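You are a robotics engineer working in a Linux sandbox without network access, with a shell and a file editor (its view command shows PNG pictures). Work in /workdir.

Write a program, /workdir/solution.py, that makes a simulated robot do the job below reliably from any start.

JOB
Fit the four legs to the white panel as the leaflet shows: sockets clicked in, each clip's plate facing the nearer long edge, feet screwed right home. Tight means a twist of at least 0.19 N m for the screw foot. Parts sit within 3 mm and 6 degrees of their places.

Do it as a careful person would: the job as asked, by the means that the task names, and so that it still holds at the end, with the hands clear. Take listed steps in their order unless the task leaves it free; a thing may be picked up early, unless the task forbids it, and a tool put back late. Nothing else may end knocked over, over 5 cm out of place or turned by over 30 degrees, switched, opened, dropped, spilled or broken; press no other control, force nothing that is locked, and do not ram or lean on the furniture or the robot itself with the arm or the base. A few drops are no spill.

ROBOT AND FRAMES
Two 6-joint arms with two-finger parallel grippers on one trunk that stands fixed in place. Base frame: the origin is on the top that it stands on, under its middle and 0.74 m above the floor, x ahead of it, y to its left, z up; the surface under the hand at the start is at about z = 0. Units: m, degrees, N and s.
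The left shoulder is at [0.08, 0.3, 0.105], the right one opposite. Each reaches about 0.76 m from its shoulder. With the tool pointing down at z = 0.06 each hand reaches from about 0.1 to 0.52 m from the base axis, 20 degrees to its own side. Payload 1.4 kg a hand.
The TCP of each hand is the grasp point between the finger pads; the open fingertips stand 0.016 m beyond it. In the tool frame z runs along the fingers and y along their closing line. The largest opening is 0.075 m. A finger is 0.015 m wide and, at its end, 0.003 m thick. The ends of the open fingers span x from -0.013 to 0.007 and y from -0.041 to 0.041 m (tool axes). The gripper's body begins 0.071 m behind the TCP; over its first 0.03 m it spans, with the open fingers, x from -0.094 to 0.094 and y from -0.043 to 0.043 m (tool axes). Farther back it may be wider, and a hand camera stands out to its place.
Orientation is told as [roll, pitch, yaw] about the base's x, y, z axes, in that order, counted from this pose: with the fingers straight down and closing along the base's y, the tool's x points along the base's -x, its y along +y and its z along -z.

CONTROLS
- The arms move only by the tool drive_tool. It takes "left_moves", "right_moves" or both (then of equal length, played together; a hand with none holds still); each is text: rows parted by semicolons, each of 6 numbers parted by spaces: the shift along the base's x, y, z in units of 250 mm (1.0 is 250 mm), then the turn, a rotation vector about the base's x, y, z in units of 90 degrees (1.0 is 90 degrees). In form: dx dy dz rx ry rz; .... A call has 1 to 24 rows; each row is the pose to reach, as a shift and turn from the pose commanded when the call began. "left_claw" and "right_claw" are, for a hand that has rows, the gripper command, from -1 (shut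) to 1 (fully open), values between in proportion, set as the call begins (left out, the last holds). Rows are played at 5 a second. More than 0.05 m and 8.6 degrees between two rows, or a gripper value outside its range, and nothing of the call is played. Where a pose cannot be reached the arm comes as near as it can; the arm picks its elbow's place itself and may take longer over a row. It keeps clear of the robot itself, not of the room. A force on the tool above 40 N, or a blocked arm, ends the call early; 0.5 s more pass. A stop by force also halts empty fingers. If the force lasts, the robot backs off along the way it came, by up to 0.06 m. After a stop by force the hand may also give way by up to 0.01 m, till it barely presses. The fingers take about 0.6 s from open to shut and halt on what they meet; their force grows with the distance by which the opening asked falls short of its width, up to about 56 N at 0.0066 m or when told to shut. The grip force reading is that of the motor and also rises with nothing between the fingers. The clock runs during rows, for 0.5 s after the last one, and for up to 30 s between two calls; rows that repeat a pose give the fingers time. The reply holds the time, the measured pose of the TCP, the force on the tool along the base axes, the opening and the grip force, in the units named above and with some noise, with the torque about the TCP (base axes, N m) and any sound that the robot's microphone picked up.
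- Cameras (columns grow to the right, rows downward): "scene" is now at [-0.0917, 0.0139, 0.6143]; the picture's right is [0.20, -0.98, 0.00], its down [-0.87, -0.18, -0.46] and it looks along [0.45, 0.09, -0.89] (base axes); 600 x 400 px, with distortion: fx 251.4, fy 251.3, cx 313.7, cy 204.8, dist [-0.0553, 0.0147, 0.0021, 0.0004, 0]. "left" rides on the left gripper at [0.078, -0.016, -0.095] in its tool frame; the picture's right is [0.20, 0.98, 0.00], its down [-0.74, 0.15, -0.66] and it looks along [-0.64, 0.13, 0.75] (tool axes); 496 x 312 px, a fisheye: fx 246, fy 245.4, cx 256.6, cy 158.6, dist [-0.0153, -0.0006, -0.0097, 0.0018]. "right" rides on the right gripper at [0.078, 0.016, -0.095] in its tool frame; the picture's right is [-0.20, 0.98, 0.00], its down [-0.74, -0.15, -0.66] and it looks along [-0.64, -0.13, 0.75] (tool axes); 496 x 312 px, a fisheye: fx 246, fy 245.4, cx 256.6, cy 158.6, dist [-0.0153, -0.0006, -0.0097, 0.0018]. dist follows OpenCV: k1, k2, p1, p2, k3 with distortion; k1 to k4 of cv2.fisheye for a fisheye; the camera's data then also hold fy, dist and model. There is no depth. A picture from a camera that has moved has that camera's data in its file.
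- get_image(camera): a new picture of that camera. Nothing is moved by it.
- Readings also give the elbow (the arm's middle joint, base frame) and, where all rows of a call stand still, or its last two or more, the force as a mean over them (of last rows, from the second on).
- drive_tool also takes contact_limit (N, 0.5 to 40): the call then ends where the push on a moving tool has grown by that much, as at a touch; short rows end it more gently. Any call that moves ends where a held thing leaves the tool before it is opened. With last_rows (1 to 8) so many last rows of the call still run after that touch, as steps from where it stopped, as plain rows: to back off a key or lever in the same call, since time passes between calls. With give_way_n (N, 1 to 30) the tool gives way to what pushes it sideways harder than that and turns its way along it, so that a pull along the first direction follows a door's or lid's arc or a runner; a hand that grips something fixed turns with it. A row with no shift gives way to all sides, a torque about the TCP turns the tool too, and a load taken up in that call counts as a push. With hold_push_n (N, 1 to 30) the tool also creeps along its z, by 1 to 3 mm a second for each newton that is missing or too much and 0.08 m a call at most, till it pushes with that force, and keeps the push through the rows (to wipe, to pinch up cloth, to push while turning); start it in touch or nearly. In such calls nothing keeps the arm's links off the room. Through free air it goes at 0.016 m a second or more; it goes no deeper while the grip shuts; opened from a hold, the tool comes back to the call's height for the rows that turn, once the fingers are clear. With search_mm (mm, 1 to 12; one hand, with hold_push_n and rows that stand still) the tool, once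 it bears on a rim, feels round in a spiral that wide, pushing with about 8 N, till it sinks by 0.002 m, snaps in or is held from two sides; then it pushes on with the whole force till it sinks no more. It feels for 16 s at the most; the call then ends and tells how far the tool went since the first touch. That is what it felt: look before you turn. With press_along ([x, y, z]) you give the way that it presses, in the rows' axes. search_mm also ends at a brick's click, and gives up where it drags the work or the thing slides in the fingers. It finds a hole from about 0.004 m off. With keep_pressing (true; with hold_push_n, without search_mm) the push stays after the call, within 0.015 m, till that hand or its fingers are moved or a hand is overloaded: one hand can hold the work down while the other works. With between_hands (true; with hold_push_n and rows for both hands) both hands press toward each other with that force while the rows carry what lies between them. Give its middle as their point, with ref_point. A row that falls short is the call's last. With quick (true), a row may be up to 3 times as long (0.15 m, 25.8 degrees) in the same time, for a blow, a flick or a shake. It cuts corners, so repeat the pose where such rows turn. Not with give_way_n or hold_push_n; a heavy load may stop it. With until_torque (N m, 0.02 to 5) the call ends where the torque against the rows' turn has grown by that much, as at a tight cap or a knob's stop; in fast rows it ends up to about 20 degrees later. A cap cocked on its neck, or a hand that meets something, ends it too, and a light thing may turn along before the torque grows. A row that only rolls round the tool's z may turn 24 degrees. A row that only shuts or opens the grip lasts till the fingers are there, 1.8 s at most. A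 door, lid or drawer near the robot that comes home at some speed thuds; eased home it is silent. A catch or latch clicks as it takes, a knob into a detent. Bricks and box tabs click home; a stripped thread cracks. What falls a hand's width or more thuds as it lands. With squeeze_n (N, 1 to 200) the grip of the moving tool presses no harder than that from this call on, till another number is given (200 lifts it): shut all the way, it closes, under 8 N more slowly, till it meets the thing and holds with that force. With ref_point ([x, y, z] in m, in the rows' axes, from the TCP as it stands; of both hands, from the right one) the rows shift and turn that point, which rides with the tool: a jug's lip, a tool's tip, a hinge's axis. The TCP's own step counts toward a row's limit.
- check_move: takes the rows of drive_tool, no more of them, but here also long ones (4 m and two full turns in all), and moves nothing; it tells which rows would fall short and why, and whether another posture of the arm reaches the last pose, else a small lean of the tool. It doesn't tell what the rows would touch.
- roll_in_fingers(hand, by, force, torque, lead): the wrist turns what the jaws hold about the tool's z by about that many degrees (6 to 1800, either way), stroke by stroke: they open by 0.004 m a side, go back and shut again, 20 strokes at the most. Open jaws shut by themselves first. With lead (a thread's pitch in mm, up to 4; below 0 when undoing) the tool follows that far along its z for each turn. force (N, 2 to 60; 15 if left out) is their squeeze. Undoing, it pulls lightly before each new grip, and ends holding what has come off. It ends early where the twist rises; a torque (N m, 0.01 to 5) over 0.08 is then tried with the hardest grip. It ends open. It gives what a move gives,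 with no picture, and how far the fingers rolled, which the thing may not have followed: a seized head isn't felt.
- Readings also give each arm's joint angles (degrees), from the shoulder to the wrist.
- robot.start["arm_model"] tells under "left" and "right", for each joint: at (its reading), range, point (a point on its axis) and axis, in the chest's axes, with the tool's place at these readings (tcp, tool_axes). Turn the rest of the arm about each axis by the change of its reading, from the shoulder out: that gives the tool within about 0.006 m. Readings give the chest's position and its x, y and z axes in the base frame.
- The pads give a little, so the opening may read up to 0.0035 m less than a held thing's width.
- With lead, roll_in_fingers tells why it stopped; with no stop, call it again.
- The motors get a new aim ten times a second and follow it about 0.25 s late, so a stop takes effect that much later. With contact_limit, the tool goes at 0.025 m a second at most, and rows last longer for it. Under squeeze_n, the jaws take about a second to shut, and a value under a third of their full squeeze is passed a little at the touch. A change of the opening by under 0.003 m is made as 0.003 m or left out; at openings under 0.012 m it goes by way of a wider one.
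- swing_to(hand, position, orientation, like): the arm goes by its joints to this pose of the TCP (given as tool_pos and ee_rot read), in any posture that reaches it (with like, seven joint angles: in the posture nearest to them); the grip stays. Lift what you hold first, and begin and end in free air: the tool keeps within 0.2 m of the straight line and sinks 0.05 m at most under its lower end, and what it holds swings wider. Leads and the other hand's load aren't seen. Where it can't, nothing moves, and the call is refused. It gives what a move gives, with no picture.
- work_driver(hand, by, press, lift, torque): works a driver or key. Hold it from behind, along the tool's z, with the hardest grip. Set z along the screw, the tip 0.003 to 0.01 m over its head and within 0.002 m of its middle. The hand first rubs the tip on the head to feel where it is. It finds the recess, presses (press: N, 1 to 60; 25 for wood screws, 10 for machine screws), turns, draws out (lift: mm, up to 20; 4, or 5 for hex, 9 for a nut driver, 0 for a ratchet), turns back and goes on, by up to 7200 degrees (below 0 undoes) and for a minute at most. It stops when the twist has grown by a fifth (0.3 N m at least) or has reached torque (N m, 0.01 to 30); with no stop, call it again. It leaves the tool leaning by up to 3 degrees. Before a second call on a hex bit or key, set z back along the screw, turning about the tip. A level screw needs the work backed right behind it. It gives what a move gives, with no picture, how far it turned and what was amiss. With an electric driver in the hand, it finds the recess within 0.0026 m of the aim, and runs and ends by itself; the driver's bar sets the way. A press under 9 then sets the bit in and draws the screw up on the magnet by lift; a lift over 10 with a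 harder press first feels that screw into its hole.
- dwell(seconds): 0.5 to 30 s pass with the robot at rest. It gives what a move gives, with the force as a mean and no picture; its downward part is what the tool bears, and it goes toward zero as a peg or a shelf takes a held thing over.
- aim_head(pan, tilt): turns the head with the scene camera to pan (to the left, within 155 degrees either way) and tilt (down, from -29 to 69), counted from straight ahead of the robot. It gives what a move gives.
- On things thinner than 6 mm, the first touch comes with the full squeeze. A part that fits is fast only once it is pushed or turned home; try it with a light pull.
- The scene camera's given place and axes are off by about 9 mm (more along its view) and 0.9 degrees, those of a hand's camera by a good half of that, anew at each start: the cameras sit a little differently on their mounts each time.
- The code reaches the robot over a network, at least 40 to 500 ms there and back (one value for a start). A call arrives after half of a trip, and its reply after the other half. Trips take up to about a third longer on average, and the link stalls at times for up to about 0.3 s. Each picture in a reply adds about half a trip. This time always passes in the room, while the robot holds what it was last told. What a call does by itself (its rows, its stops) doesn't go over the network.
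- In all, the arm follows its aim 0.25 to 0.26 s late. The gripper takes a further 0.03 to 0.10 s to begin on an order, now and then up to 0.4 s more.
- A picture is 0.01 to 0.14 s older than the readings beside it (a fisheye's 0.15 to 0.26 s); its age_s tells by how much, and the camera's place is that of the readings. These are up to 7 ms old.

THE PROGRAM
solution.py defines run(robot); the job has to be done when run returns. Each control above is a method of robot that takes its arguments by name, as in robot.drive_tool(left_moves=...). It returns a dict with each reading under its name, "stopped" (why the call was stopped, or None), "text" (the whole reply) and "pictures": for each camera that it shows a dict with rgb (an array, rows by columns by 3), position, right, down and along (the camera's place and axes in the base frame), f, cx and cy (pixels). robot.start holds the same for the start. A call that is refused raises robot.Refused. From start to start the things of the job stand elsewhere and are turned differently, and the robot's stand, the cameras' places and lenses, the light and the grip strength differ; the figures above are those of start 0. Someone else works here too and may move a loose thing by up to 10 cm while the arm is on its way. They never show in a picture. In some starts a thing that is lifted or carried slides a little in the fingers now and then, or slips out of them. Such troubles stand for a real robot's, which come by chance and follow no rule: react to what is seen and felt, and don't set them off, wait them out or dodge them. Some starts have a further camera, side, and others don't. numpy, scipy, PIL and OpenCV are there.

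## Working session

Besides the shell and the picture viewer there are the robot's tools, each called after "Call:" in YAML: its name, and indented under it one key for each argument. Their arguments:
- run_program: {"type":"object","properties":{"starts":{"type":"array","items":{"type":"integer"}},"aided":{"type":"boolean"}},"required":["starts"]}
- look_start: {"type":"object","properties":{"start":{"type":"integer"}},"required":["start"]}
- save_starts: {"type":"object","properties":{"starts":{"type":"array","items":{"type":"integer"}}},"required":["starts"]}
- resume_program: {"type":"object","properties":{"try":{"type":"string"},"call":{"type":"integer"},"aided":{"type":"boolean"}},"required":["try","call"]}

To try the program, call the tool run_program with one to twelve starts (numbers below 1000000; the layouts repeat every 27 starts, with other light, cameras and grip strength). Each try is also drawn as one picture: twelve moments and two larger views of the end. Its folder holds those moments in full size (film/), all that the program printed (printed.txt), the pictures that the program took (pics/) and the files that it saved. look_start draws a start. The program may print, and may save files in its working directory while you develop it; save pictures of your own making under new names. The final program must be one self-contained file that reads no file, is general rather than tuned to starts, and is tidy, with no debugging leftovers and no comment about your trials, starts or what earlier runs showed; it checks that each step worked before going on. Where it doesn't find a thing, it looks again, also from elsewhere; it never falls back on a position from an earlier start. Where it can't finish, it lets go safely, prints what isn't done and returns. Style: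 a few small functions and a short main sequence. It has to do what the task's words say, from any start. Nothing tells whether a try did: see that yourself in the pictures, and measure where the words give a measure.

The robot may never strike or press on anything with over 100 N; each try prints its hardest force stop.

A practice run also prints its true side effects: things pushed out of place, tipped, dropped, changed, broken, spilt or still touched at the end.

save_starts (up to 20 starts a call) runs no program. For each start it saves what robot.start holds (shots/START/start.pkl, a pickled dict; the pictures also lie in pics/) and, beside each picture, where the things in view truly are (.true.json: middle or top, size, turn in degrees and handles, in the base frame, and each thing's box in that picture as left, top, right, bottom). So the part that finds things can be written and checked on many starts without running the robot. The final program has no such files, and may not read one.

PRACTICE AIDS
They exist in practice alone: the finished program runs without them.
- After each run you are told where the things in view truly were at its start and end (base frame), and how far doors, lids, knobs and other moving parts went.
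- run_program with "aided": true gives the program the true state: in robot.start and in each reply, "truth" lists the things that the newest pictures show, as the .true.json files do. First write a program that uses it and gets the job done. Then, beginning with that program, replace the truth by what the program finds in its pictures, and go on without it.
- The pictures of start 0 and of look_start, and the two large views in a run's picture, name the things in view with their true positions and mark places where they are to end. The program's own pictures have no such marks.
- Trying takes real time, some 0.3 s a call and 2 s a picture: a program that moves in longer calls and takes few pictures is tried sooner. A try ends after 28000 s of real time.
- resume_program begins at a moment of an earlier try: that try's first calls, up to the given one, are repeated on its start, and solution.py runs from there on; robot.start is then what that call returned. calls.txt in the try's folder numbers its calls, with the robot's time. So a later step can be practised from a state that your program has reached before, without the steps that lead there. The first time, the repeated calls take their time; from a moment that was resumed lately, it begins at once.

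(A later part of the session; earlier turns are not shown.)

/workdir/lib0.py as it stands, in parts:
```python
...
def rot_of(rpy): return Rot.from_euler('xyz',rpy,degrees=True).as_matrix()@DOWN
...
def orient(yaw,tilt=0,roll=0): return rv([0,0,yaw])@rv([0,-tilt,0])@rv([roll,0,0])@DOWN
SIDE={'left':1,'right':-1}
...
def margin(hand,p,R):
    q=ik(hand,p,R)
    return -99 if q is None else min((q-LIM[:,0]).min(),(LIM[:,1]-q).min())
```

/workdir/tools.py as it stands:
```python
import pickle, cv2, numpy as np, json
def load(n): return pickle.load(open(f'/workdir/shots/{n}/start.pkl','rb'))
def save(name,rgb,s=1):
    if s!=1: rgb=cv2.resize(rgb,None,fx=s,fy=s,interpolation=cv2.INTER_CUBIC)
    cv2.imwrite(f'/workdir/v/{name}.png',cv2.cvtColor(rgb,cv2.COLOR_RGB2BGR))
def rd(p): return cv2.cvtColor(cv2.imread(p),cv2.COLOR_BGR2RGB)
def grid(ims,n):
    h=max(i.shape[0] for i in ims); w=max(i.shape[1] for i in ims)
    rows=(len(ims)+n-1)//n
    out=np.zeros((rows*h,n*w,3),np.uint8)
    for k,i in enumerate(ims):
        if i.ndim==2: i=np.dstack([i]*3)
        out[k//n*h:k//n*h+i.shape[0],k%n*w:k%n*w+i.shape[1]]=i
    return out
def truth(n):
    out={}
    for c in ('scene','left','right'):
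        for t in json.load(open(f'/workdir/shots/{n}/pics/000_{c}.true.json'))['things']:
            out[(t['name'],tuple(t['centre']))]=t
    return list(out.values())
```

View /workdir/runs/004_start0/film.png

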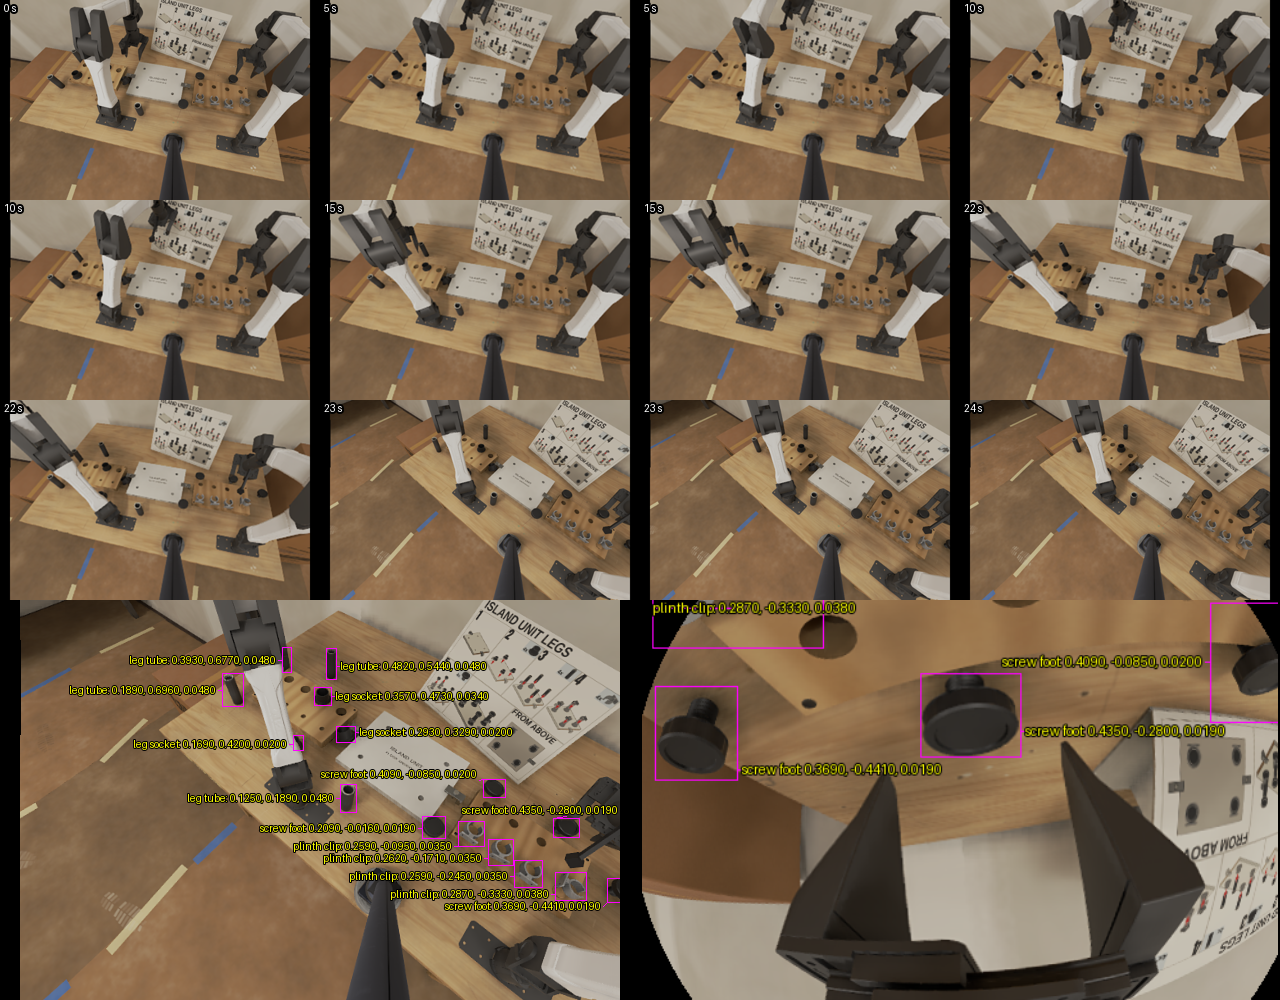

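```bash
cd /workdir; python3 -c "
from tools import *
d='runs/004_start0/pics/'
up=lambda i:cv2.resize(i[::-1,::-1],None,fx=2,fy=2,interpolation=cv2.INTER_CUBIC)
save('a',grid([up(rd(d+'%03d_left.png'%i)) for i in (3,8,10,12,15,18)],2))
save('b',grid([up(rd(d+'%03d_left.png'%i)) for i in (21,23)]+[up(rd(d+'%03d_right.png'%i)) for i in (25,27)],2))
"
```

```text
(no output)
```

View /workdir/v/a.png

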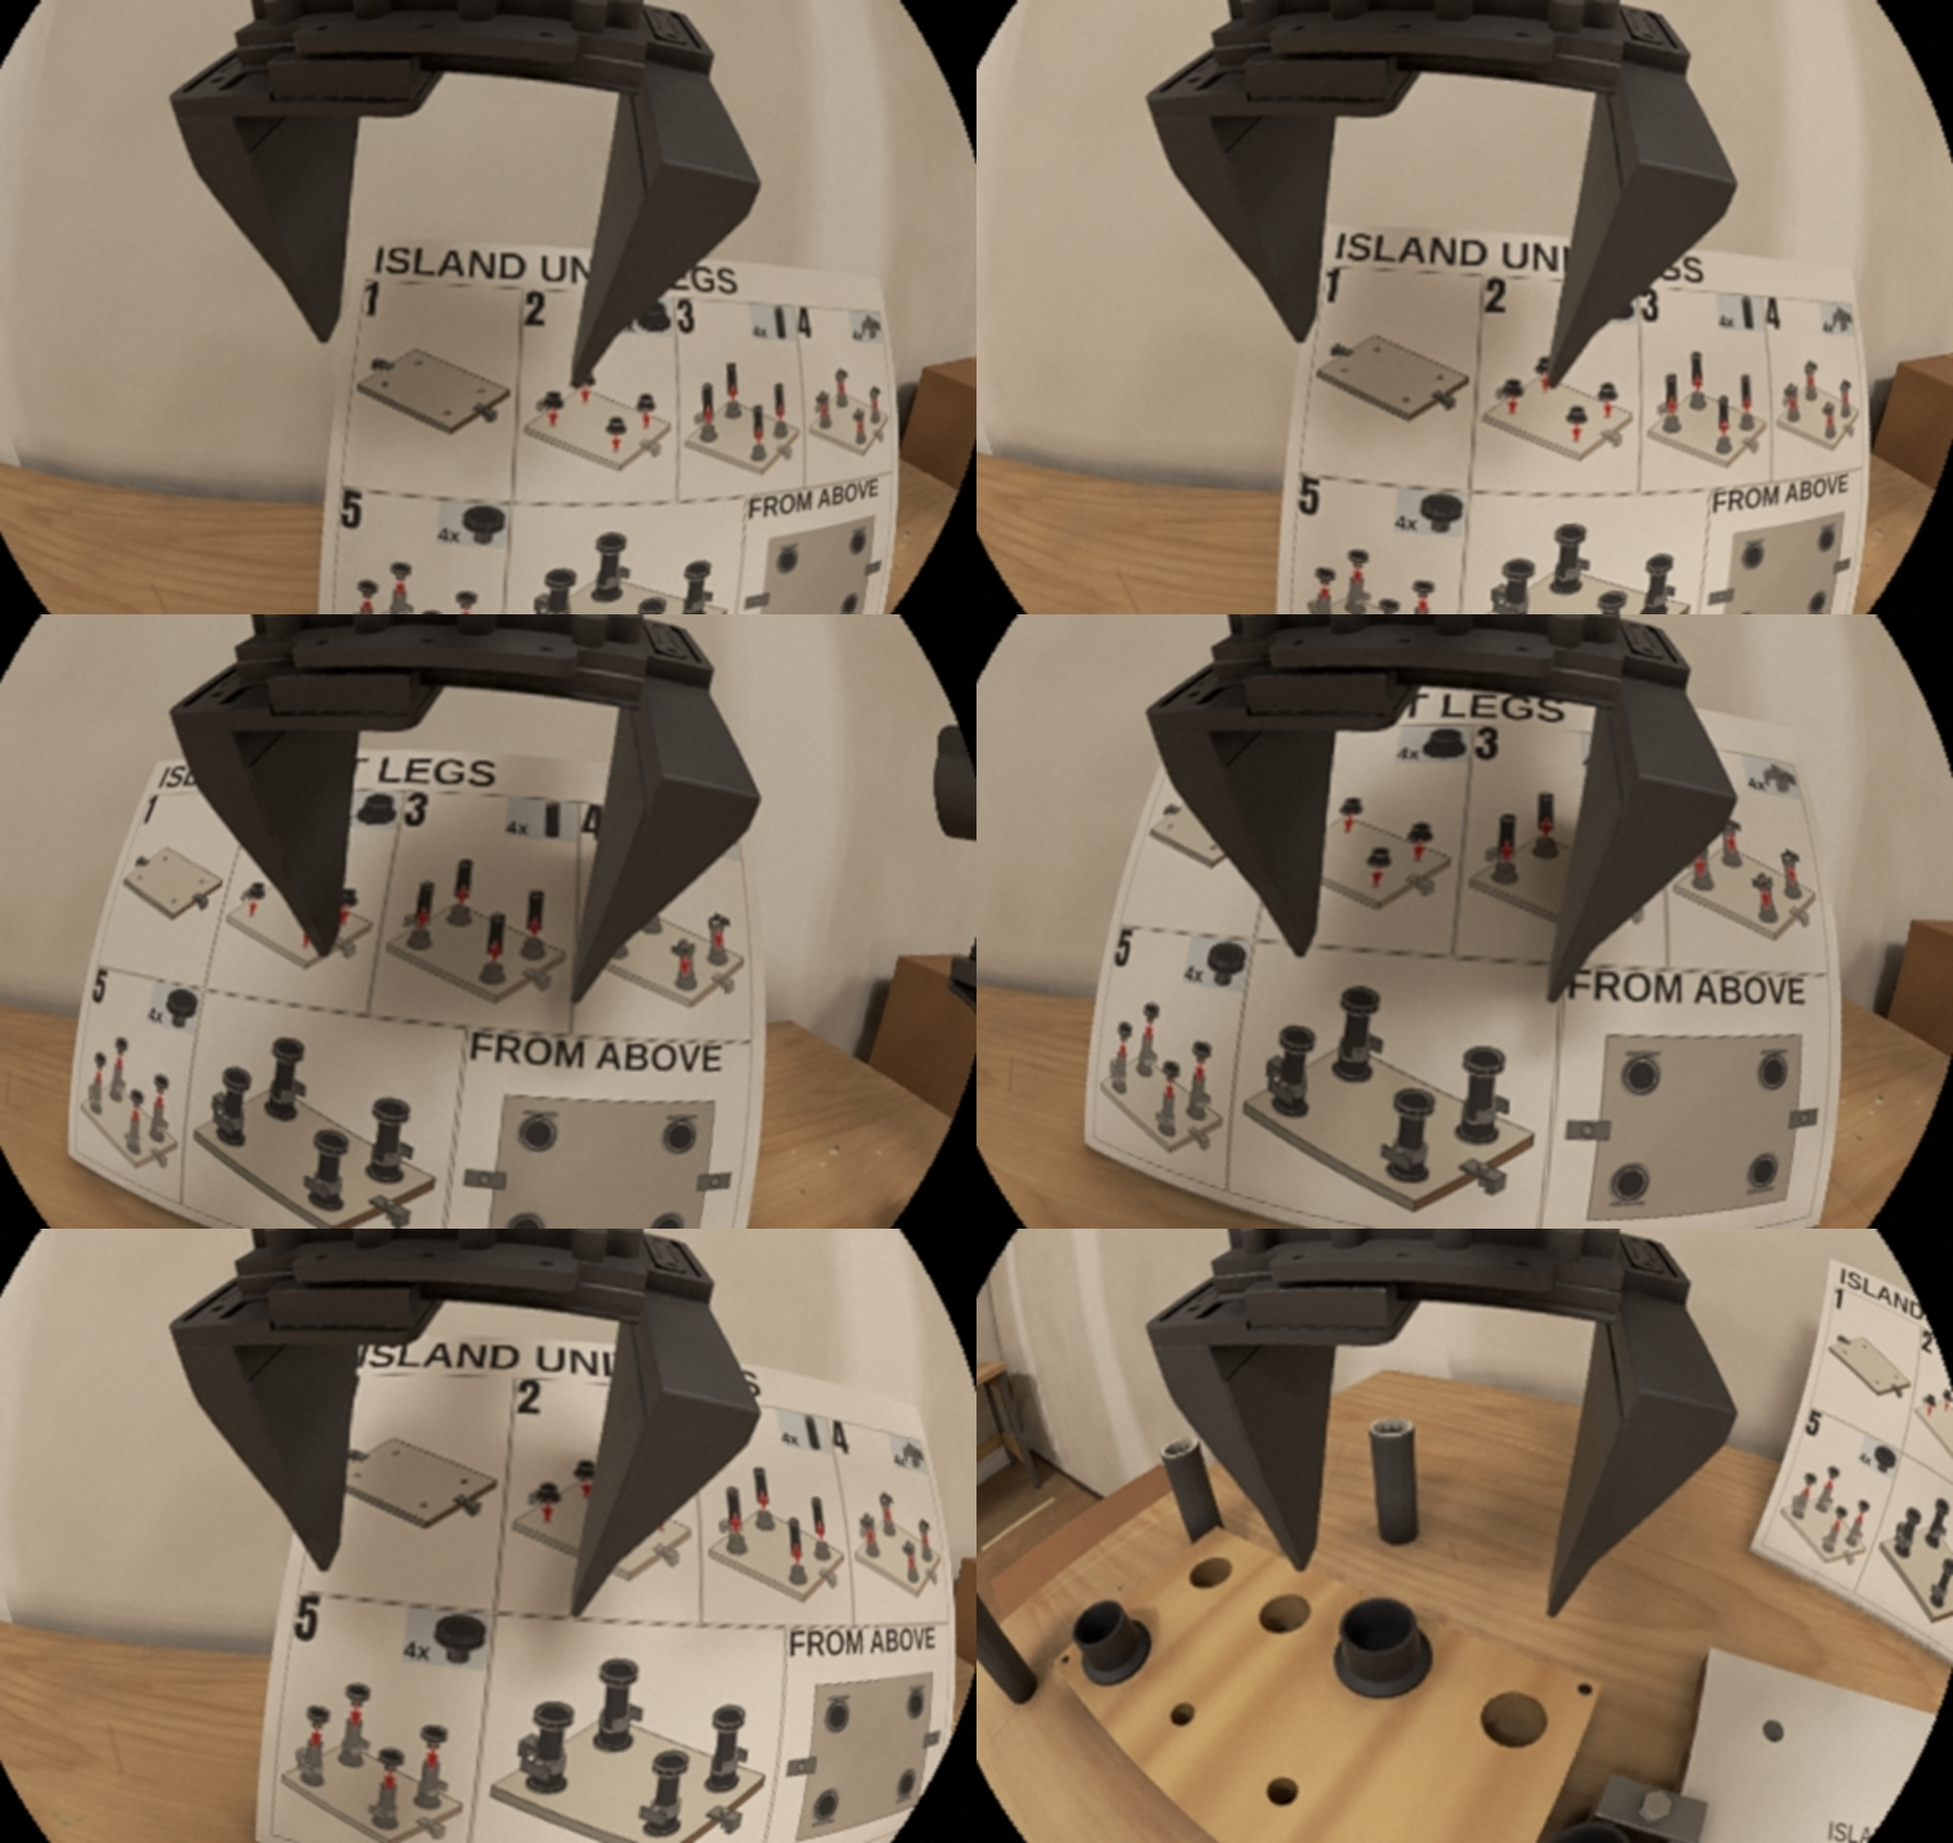

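View /workdir/v/b.png

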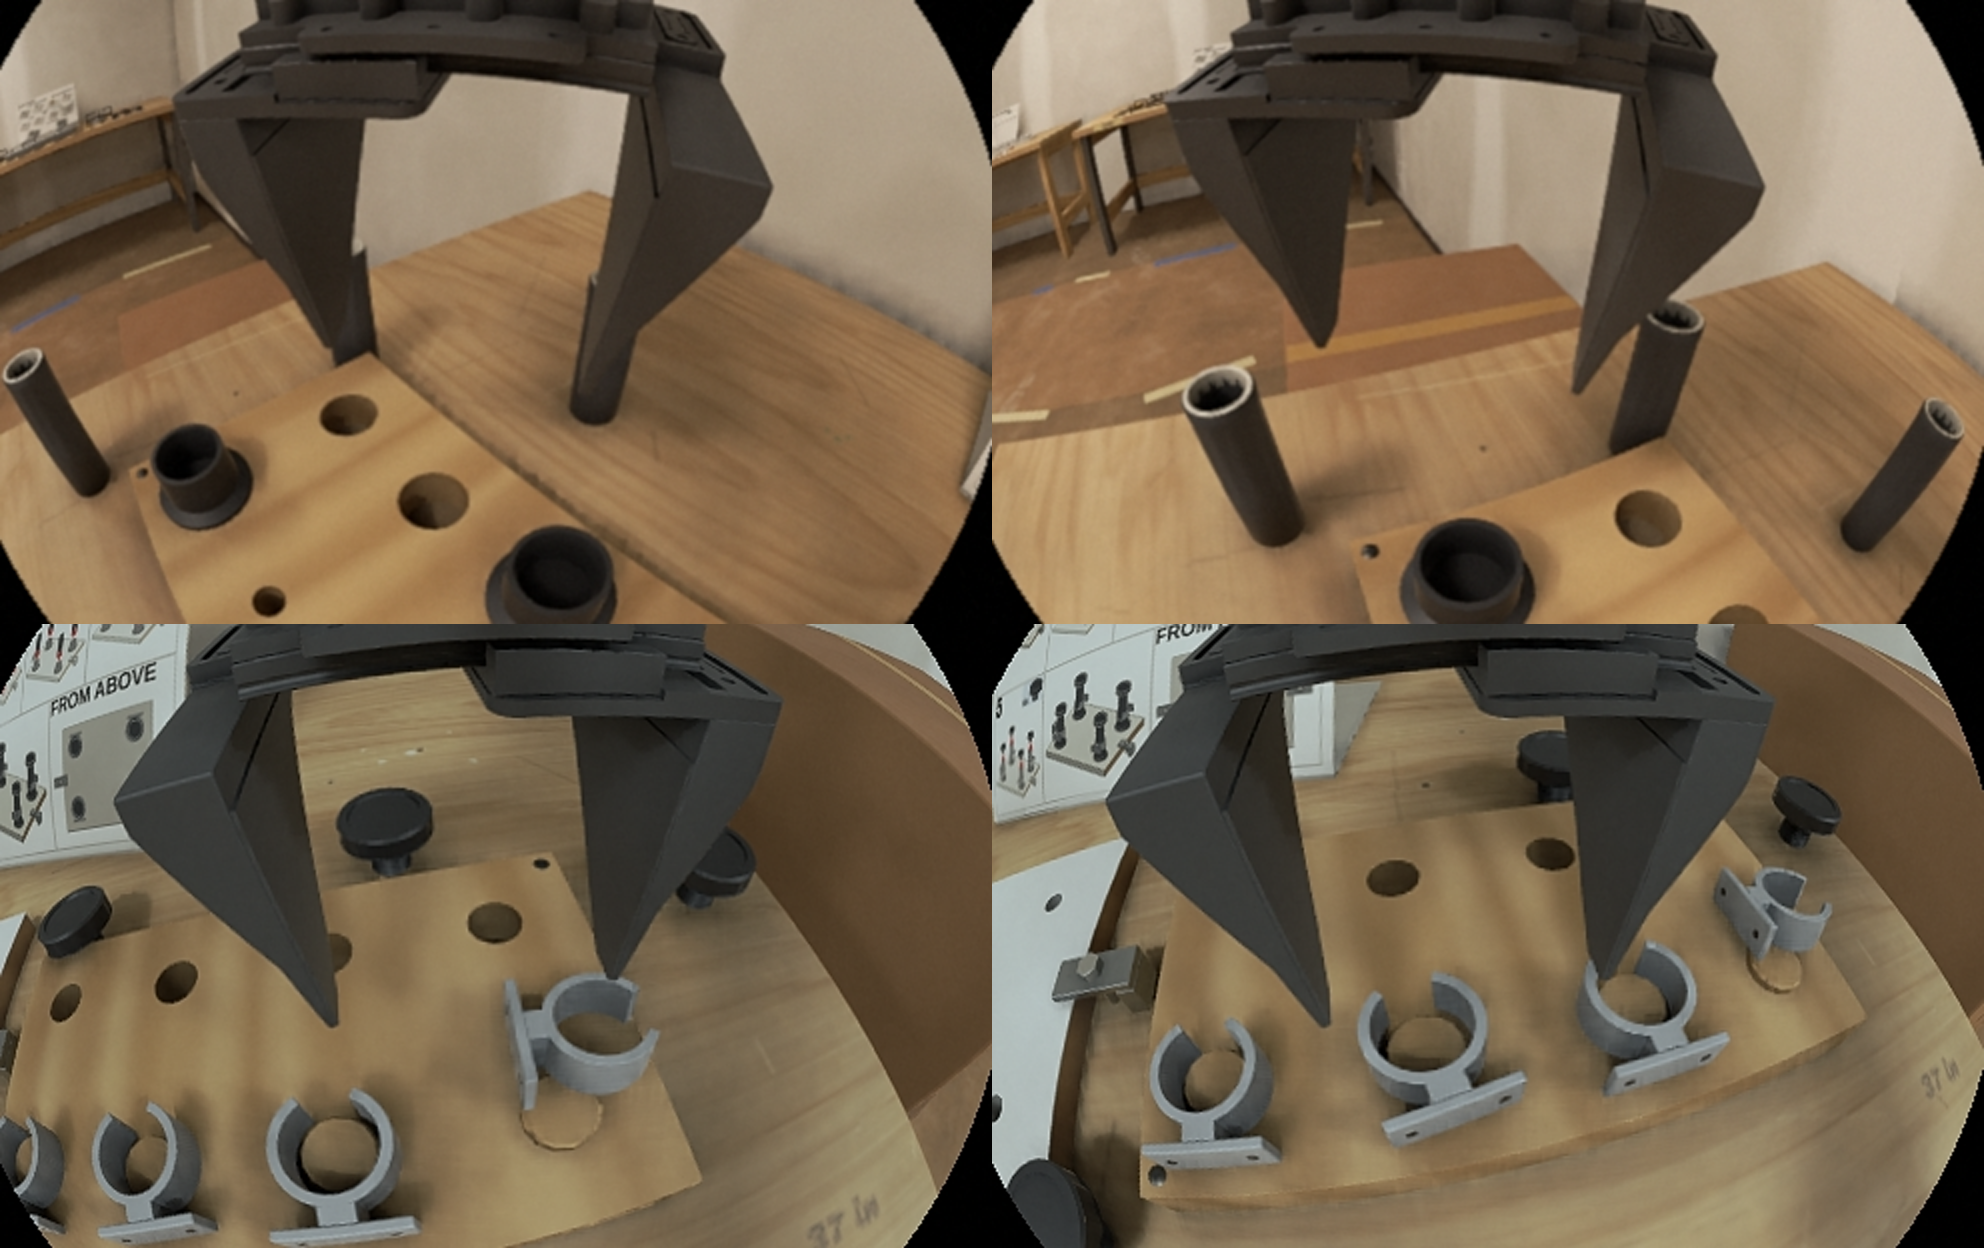

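```bash
cd /workdir; cat >> lib0.py <<'E'
def bend(pic,x):
    """image radius (in focal lengths) of a ray at angle x from the axis"""
    k=pic['dist']
    if pic['model']=='fisheye': return x*(1+k[0]*x**2+k[1]*x**4+k[2]*x**6+k[3]*x**8)
def axes(pic): return np.array([pic['right'],pic['down'],pic['along']]).T
def project_c(pic,c):
    c=np.asarray(c,float); k=pic['dist']
    if pic['model']=='fisheye':
        r=np.hypot(c[...,0],c[...,1])+1e-12; t=np.minimum(np.arctan2(r,c[...,2]),1.5); t2=t*t
        s=t*(1+t2*(k[0]+t2*(k[1]+t2*(k[2]+t2*k[3]))))/r
        x,y=c[...,0]*s,c[...,1]*s
    else:
        z=np.maximum(c[...,2],1e-3); a,b=c[...,0]/z,c[...,1]/z; r2=a*a+b*b; s=1+r2*(k[0]+r2*(k[1]+r2*k[4]))
        x=a*s+2*k[2]*a*b+k[3]*(r2+2*a*a); y=b*s+k[2]*(r2+2*b*b)+2*k[3]*a*b
    return np.stack([pic['cx']+pic['f']*x,pic['cy']+pic['fy']*y],-1)
def project(pic,P): return project_c(pic,(np.asarray(P)-pic['position'])@axes(pic))
def rays_c(pic,uv):
    uv=np.asarray(uv,float); K=np.array([[pic['f'],0,pic['cx']],[0,pic['fy'],pic['cy']],[0,0,1]])
    q=uv.reshape(-1,1,2); d=np.array(pic['dist'],float)
    n=cv2.fisheye.undistortPoints(q,K,d) if pic['model']=='fisheye' else cv2.undistortPoints(q,K,d)
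    v=np.c_[n.reshape(-1,2),np.ones(len(q))]
    return (v/np.linalg.norm(v,axis=1)[:,None]).reshape(uv.shape[:-1]+(3,))
def on_plane(pic,uv,z):
    d=rays_c(pic,uv)@axes(pic).T
    return pic['position']+d*((z-pic['position'][2])/d[...,2])[...,None]
def top_view(pic,z,x0,x1,y0,y1,res):
    X,Y=np.meshgrid(np.arange(x1,x0,-res),np.arange(y1,y0,-res),indexing='ij')
    uv=project(pic,np.dstack([X,Y,X*0+z])).astype(np.float32)
    return cv2.remap(pic['rgb'],uv[...,0],uv[...,1],cv2.INTER_CUBIC)
E
cat >> tools.py <<'E'
def lpic(path):
    p=json.load(open(path+'.json')); p={k:(np.array(v) if isinstance(v,list) else v) for k,v in p.items()}; p['rgb']=rd(path+'.png'); return p
E
python3 -c "
from lib0 import *
from tools import *
p=load(0)['pictures']['scene']
print(on_plane(p,np.array([(807,412),(1000,445),(764,523),(975,563),(775,373),(1056,415),(697,562),(1024,615)])/3-0.33,0.018))
print(on_plane(p,np.array([(1144,506),(1383,551),(1101,611),(1414,529),(361,475),(689,402)])/3-0.33,0.026))
ims=[top_view(load(i)['pictures']['scene'],0.018,-0.1,0.7,-0.6,0.9,0.0025) for i in range(27)]
save('a',grid(ims[:15],3))
for i in range(0,27,3):
    s=load(i)
    for c,p in s['pictures'].items(): print(i,c,p['rgb'].shape,p['f'],p['cx'],p['cy'],p['dist'],p['model'], p['position'] if c=='scene' else ((p['position']-s[c+'_tool_pos'])@rot_of(s[c+'_ee_rot']),p['along']@rot_of(s[c+'_ee_rot'])))
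"
```

```text
[[0.4193 0.2622 0.018 ]
 [0.4152 0.0573 0.018 ]
 [0.2761 0.2628 0.018 ]
 [0.272  0.057  0.018 ]
 [0.4666 0.3125 0.018 ]
 [0.4669 0.0067 0.018 ]
 [0.2219 0.3109 0.018 ]
 [0.2273 0.0044 0.018 ]]
[[ 0.3626 -0.0906  0.026 ]
 [ 0.3582 -0.3165  0.026 ]
 [ 0.2407 -0.0617  0.026 ]
 [ 0.3904 -0.3484  0.026 ]
 [ 0.2489  0.6826  0.026 ]
 [ 0.4024  0.3848  0.026 ]]
0 scene (400, 600, 3) 251.4 313.7 204.8 [-0.0553  0.0147  0.0021  0.0004  0.    ] radial [-0.0917  0.0139  0.6143]
0 right (312, 496, 3) 246.0 256.6 158.6 [-0.0153 -0.0006 -0.0097  0.0018] fisheye (array([ 0.0766,  0.0151, -0.0948]), array([-0.6432, -0.1326,  0.7541]))
0 left (312, 496, 3) 246.0 256.6 158.6 [-0.0153 -0.0006 -0.0097  0.0018] fisheye (array([ 0.0773, -0.0165, -0.0954]), array([-0.6418,  0.1352,  0.7549]))
3 scene (400, 600, 3) 309.4 313.7 204.8 [-0.0553  0.0147  0.0021  0.0004  0.    ] radial [-0.0902  0.0178  0.6166]
3 right (312, 496, 3) 246.0 256.6 158.6 [-0.0153 -0.0006 -0.0097  0.0018] fisheye (array([ 0.0766,  0.0154, -0.0946]), array([-0.645 , -0.1336,  0.7525]))
3 left (312, 496, 3) 246.0 256.6 158.6 [-0.0153 -0.0006 -0.0097  0.0018] fisheye (array([ 0.0776, -0.016 , -0.0956]), array([-0.6447,  0.1323,  0.753 ]))
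6 scene (400, 600, 3) 315.6 313.7 204.8 [-0.0553  0.0147  0.0021  0.0004  0.    ] radial [-0.0861  0.0171  0.6203]
6 right (312, 496, 3) 246.0 256.6 158.6 [-0.0153 -0.0006 -0.0097  0.0018] fisheye (array([ 0.0769,  0.0172, -0.0944]), array([-0.6438, -0.1329,  0.7535]))
6 left (312, 496, 3) 246.0 256.6 158.6 [-0.0153 -0.0006 -0.0097  0.0018] fisheye (array([ 0.0779, -0.0156, -0.0953]), array([-0.643 ,  0.1333,  0.7542]))
9 scene (400, 600, 3) 290.2 313.7 204.8 [-0.0553  0.0147  0.0021  0.0004  0.    ] radial [-0.0852  0.0171  0.6212]
9 right (312, 496, 3) 246.0 256.6 158.6 [-0.0153 -0.0006 -0.0097  0.0018] fisheye (array([ 0.0792,  0.015 , -0.0945]), array([-0.6433, -0.1321,  0.7541]))
9 left (312, 496, 3) 246.0 256.6 158.6 [-0.0153 -0.0006 -0.0097  0.0018] fisheye (array([ 0.0777, -0.0168, -0.0954]), array([-0.6429,  0.1332,  0.7543]))
12 scene (400, 600, 3) 257.1 313.7 204.8 [-0.0553  0.0147  0.0021  0.0004  0.    ] radial [-0.0992  0.0302  0.6129]
12 right (312, 496, 3) 246.0 256.6 158.6 [-0.0153 -0.0006 -0.0097  0.0018] fisheye (array([ 0.077 ,  0.0177, -0.0943]), array([-0.6432, -0.1324,  0.7541]))
12 left (312, 496, 3) 246.0 256.6 158.6 [-0.0153 -0.0006 -0.0097  0.0018] fisheye (array([ 0.0779, -0.0155, -0.0952]), array([-0.6429,  0.1342,  0.7541]))
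15 scene (400, 600, 3) 334.3 313.7 204.8 [-0.0553  0.0147  0.0021  0.0004  0.    ] radial [-0.0918  0.0192  0.6155]
15 right (312, 496, 3) 246.0 256.6 158.6 [-0.0153 -0.0006 -0.0097  0.0018] fisheye (array([ 0.0774,  0.0177, -0.0946]), array([-0.6427, -0.1329,  0.7545]))
15 left (312, 496, 3) 246.0 256.6 158.6 [-0.0153 -0.0006 -0.0097  0.0018] fisheye (array([ 0.0779, -0.0156, -0.0953]), array([-0.6434,  0.1328,  0.754 ]))
18 scene (400, 600, 3) 272.0 313.7 204.8 [-0.0553  0.0147  0.0021  0.0004  0.    ] radial [-0.0914  0.0272  0.6183]
18 right (312, 496, 3) 246.0 256.6 158.6 [-0.0153 -0.0006 -0.0097  0.0018] fisheye (array([ 0.0776,  0.0149, -0.0937]), array([-0.6441, -0.1326,  0.7534]))
18 left (312, 496, 3) 246.0 256.6 158.6 [-0.0153 -0.0006 -0.0097  0.0018] fisheye (array([ 0.0777, -0.0165, -0.0955]), array([-0.6436,  0.1337,  0.7536]))
21 scene (400, 600, 3) 249.0 313.7 204.8 [-0.0553  0.0147  0.0021  0.0004  0.    ] radial [-0.0822  0.0187  0.6248]
21 right (312, 496, 3) 246.0 256.6 158.6 [-0.0153 -0.0006 -0.0097  0.0018] fisheye (array([ 0.077 ,  0.0171, -0.0945]), array([-0.6443, -0.1338,  0.753 ]))
21 left (312, 496, 3) 246.0 256.6 158.6 [-0.0153 -0.0006 -0.0097  0.0018] fisheye (array([ 0.0778, -0.0157, -0.0953]), array([-0.644 ,  0.1319,  0.7536]))
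24 scene (400, 600, 3) 270.9 313.7 204.8 [-0.0553  0.0147  0.0021  0.0004  0.    ] radial [-0.0895  0.0104  0.61  ]
24 right (312, 496, 3) 246.0 256.6 158.6 [-0.0153 -0.0006 -0.0097  0.0018] fisheye (array([ 0.0783,  0.0173, -0.0945]), array([-0.6415, -0.1338,  0.7553]))
24 left (312, 496, 3) 246.0 256.6 158.6 [-0.0153 -0.0006 -0.0097  0.0018] fisheye (array([ 0.0782, -0.016 , -0.0955]), array([-0.6413,  0.1332,  0.7556]))
```

View /workdir/v/a.png

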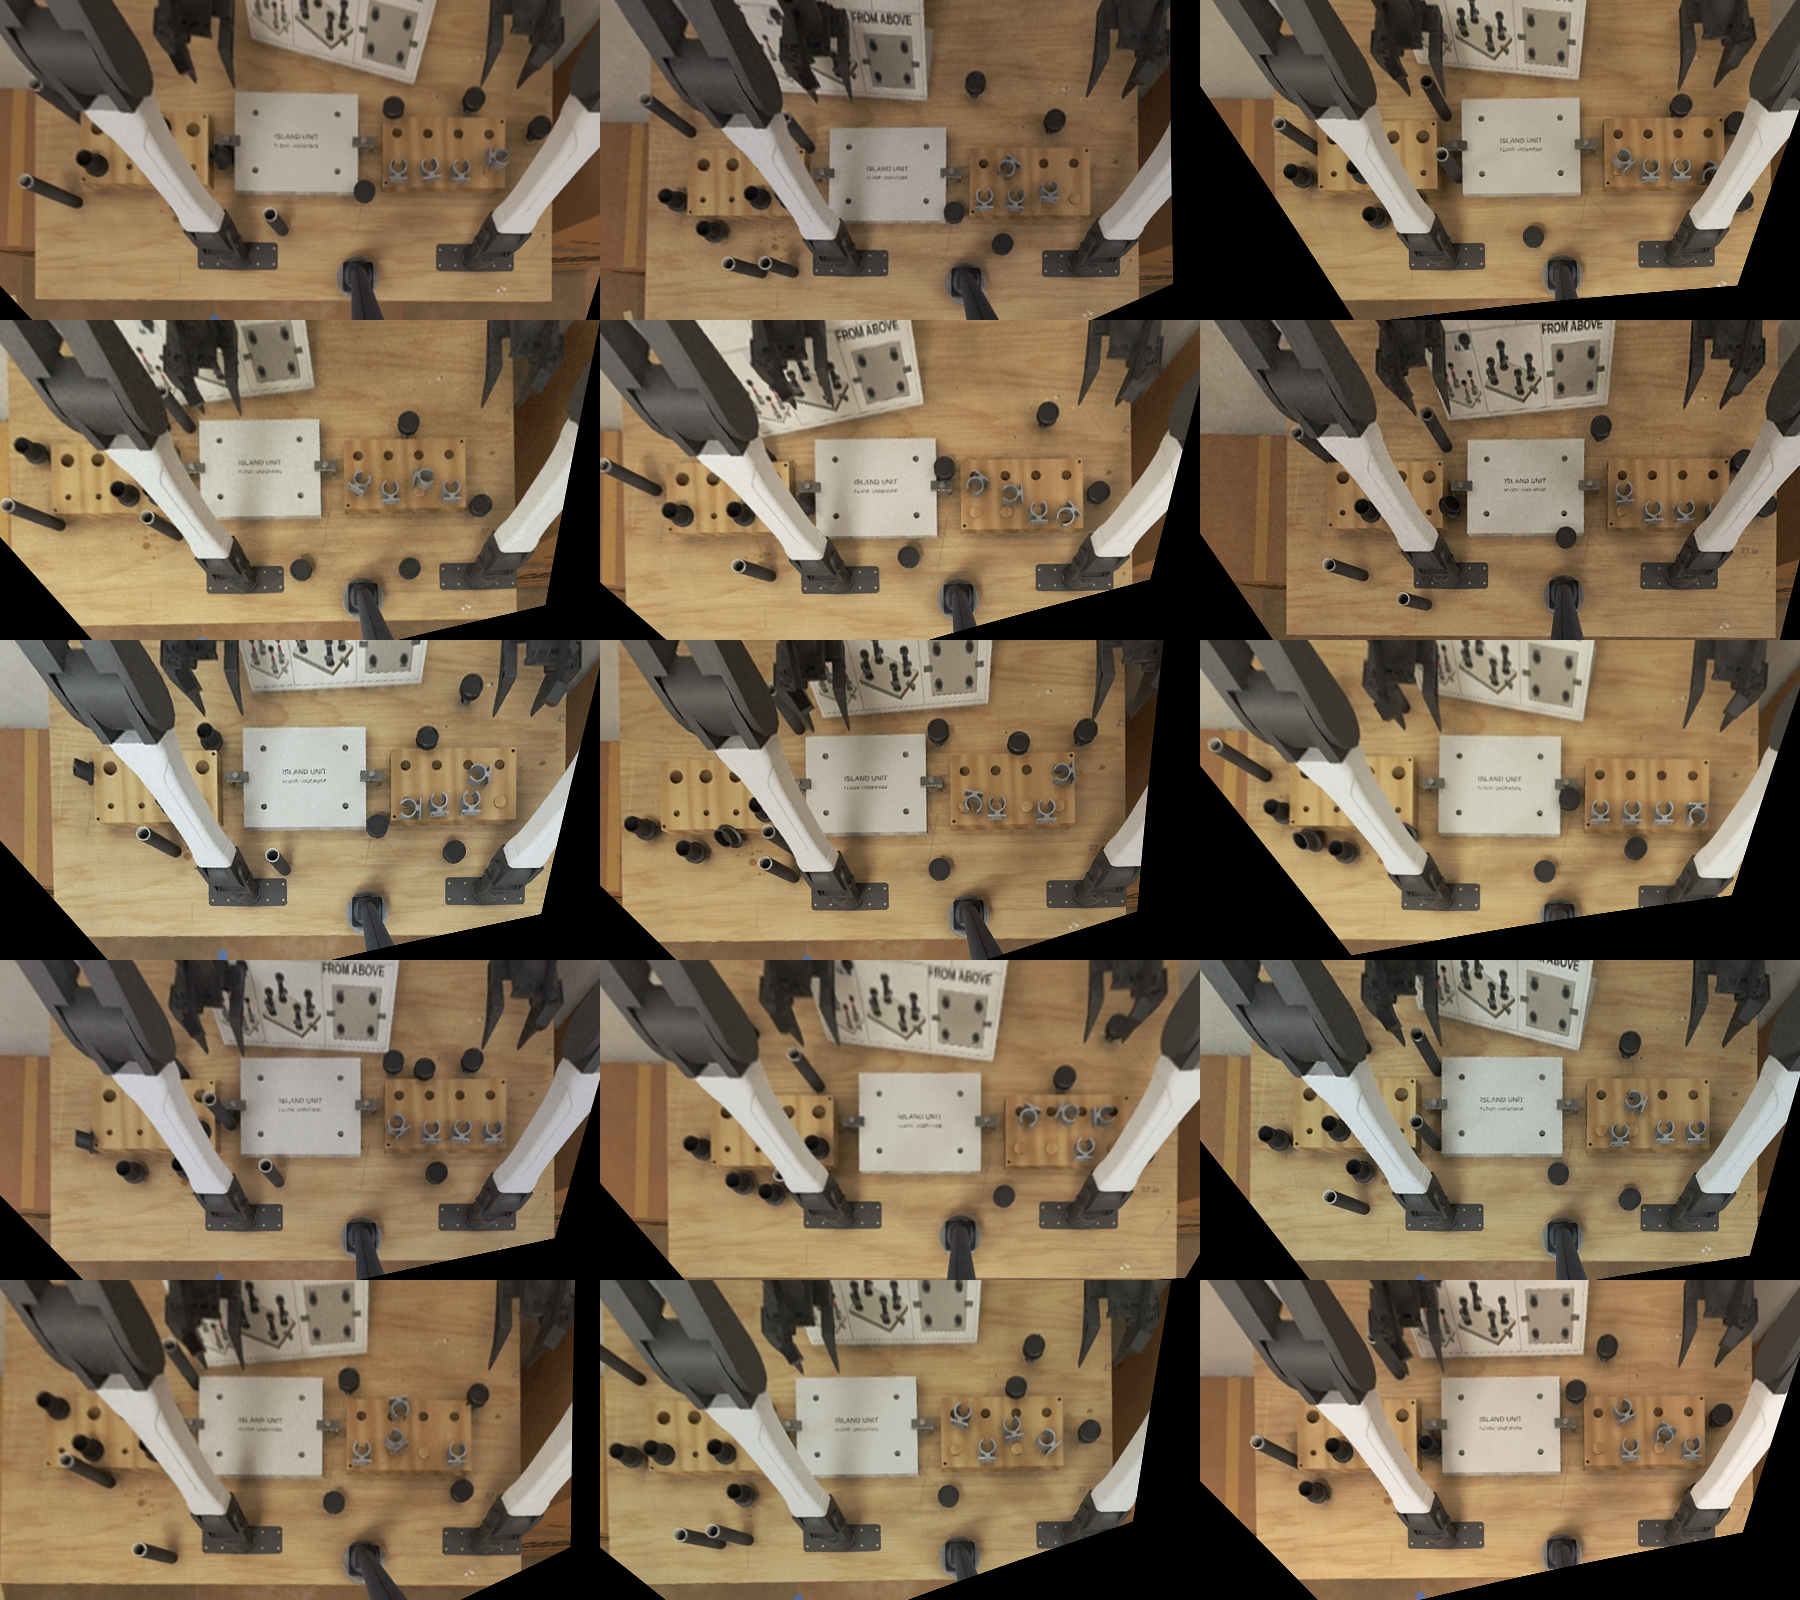

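```bash
cd /workdir; df -h . | tail -1; cat > bot0.py <<'E'
class Bot:
    def __init__(s,robot): s.r=robot; s.last=robot.start; s.log=[]; s.pics=[]; s.keep(robot.start,'start',{})
    def keep(s,r,name,a): s.log.append((name,a,{k:v for k,v in r.items() if k!='pictures'}))
    def call(s,name,**a):
        r=getattr(s.r,name)(**a); s.keep(r,name,a)
        if 'left_tool_pos' in r: s.last=r
        return r
    def pose(s,h): return np.array(s.last[h+'_tool_pos']),rot_of(s.last[h+'_ee_rot'])
    def shift(s,h,d,w=(0,0,0),claw=None,step=0.04,hold=0,turn=8,**kw):
        d=np.asarray(d,float); w=np.asarray(w,float)
        n=min(int(max(np.linalg.norm(d)/step,np.linalg.norm(w)/turn))+1,24-hold)
        rows='; '.join(' '.join('%.5f'%v for v in np.r_[d/0.25,w/90]*min(k,n)/n) for k in range(1,n+1+hold))
        a={h+'_moves':rows}
        if claw is not None: a[h+'_claw']=claw
        return s.call('drive_tool',**a,**kw)
    def move(s,h,p,R,**kw):
        p0,R0=s.pose(h)
        r=s.shift(h,np.asarray(p)-p0,Rot.from_matrix(R@R0.T).as_rotvec(degrees=True),**kw)
        p1,R1=s.pose(h)
        print(h,'to',np.asarray(p),'err',(p1-p)*1000,Rot.from_matrix(R1@R.T).as_rotvec(degrees=True),s.last['stopped'],'marg %.0f'%margin(h,p,R))
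        return r
    def look(s,h,tag=''):
        r=s.r.get_image(camera=h); pic=r['pictures'][h]
        s.pics.append(dict(pic,hand=h,tag=tag,reading={k:v for k,v in s.last.items() if k!='pictures'},truth=r.get('truth')))
        return s.pics[-1]
    def dump(s): pickle.dump((s.log,s.pics),open('log.pkl','wb'))
E
cat > exp2.py <<'E'
def run(robot):
    b=Bot(robot); rng=np.random.default_rng(1)
    pic=robot.start['pictures']['scene']
    c=np.array([0.35,0.15,0.018])
    try:
        b.move('left',[0.3,0.28,0.17],orient(0,25))
        for k,d in enumerate(([1,0,0],[-1,0,0],[0,1,0],[0,-1,0],[0,0,1],[0,0,-1])):
            out=[]
            for i in range(8):
                p0=b.pose('left')[0]; b.shift('left',np.array(d)*0.001); out.append((b.pose('left')[0]-p0)*1000)
            print(d);print(np.array(out).T)
        for h,N in (('left',45),('right',25)):
            n=0
            while n<N:
                p=rng.uniform([0.18,-0.1,0.125],[0.42,0.42,0.22]) if h=='left' else rng.uniform([0.18,-0.2,0.125],[0.45,0.15,0.22])
                v=c-p; R=orient(np.degrees(np.arctan2(v[1],v[0]))+rng.uniform(-40,40),rng.uniform(-5,40),rng.uniform(-15,15))
                if margin(h,p,R)<6: continue
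                p0,R0=b.pose(h); w=Rot.from_matrix(R@R0.T).as_rotvec()
                if np.degrees(np.linalg.norm(w))>120 or min(margin(h,p0+(p-p0)*t,Rot.from_rotvec(w*t).as_matrix()@R0) for t in np.linspace(0,1,10))<3: continue
                s=robot.start; pc=s['pictures'][h]; Rs=rot_of(s[h+'_ee_rot'])
                cam=dict(pc,position=p+R@Rs.T@(pc['position']-s[h+'_tool_pos']),**{k:R@Rs.T@pc[k] for k in ('right','down','along')})
                uv=project(cam,c+np.array([[.07,.1,0],[.07,-.1,0],[-.07,.1,0],[-.07,-.1,0]]))
                if (((uv>[30,5])&(uv<[470,200])).all(1)).sum()<3: continue
                b.move(h,p,R,claw=[1,0.3,0,-0.5,-1][n%5],hold=2); b.look(h); n+=1
            b.move(h,[0.3,0.35*SIDE[h],0.17],orient(0,25))
    finally: b.dump()
E
cat lib0.py bot0.py exp2.py > solution.py
```

```text
/dev/vda        252G  1.5G   80G   2% /
```

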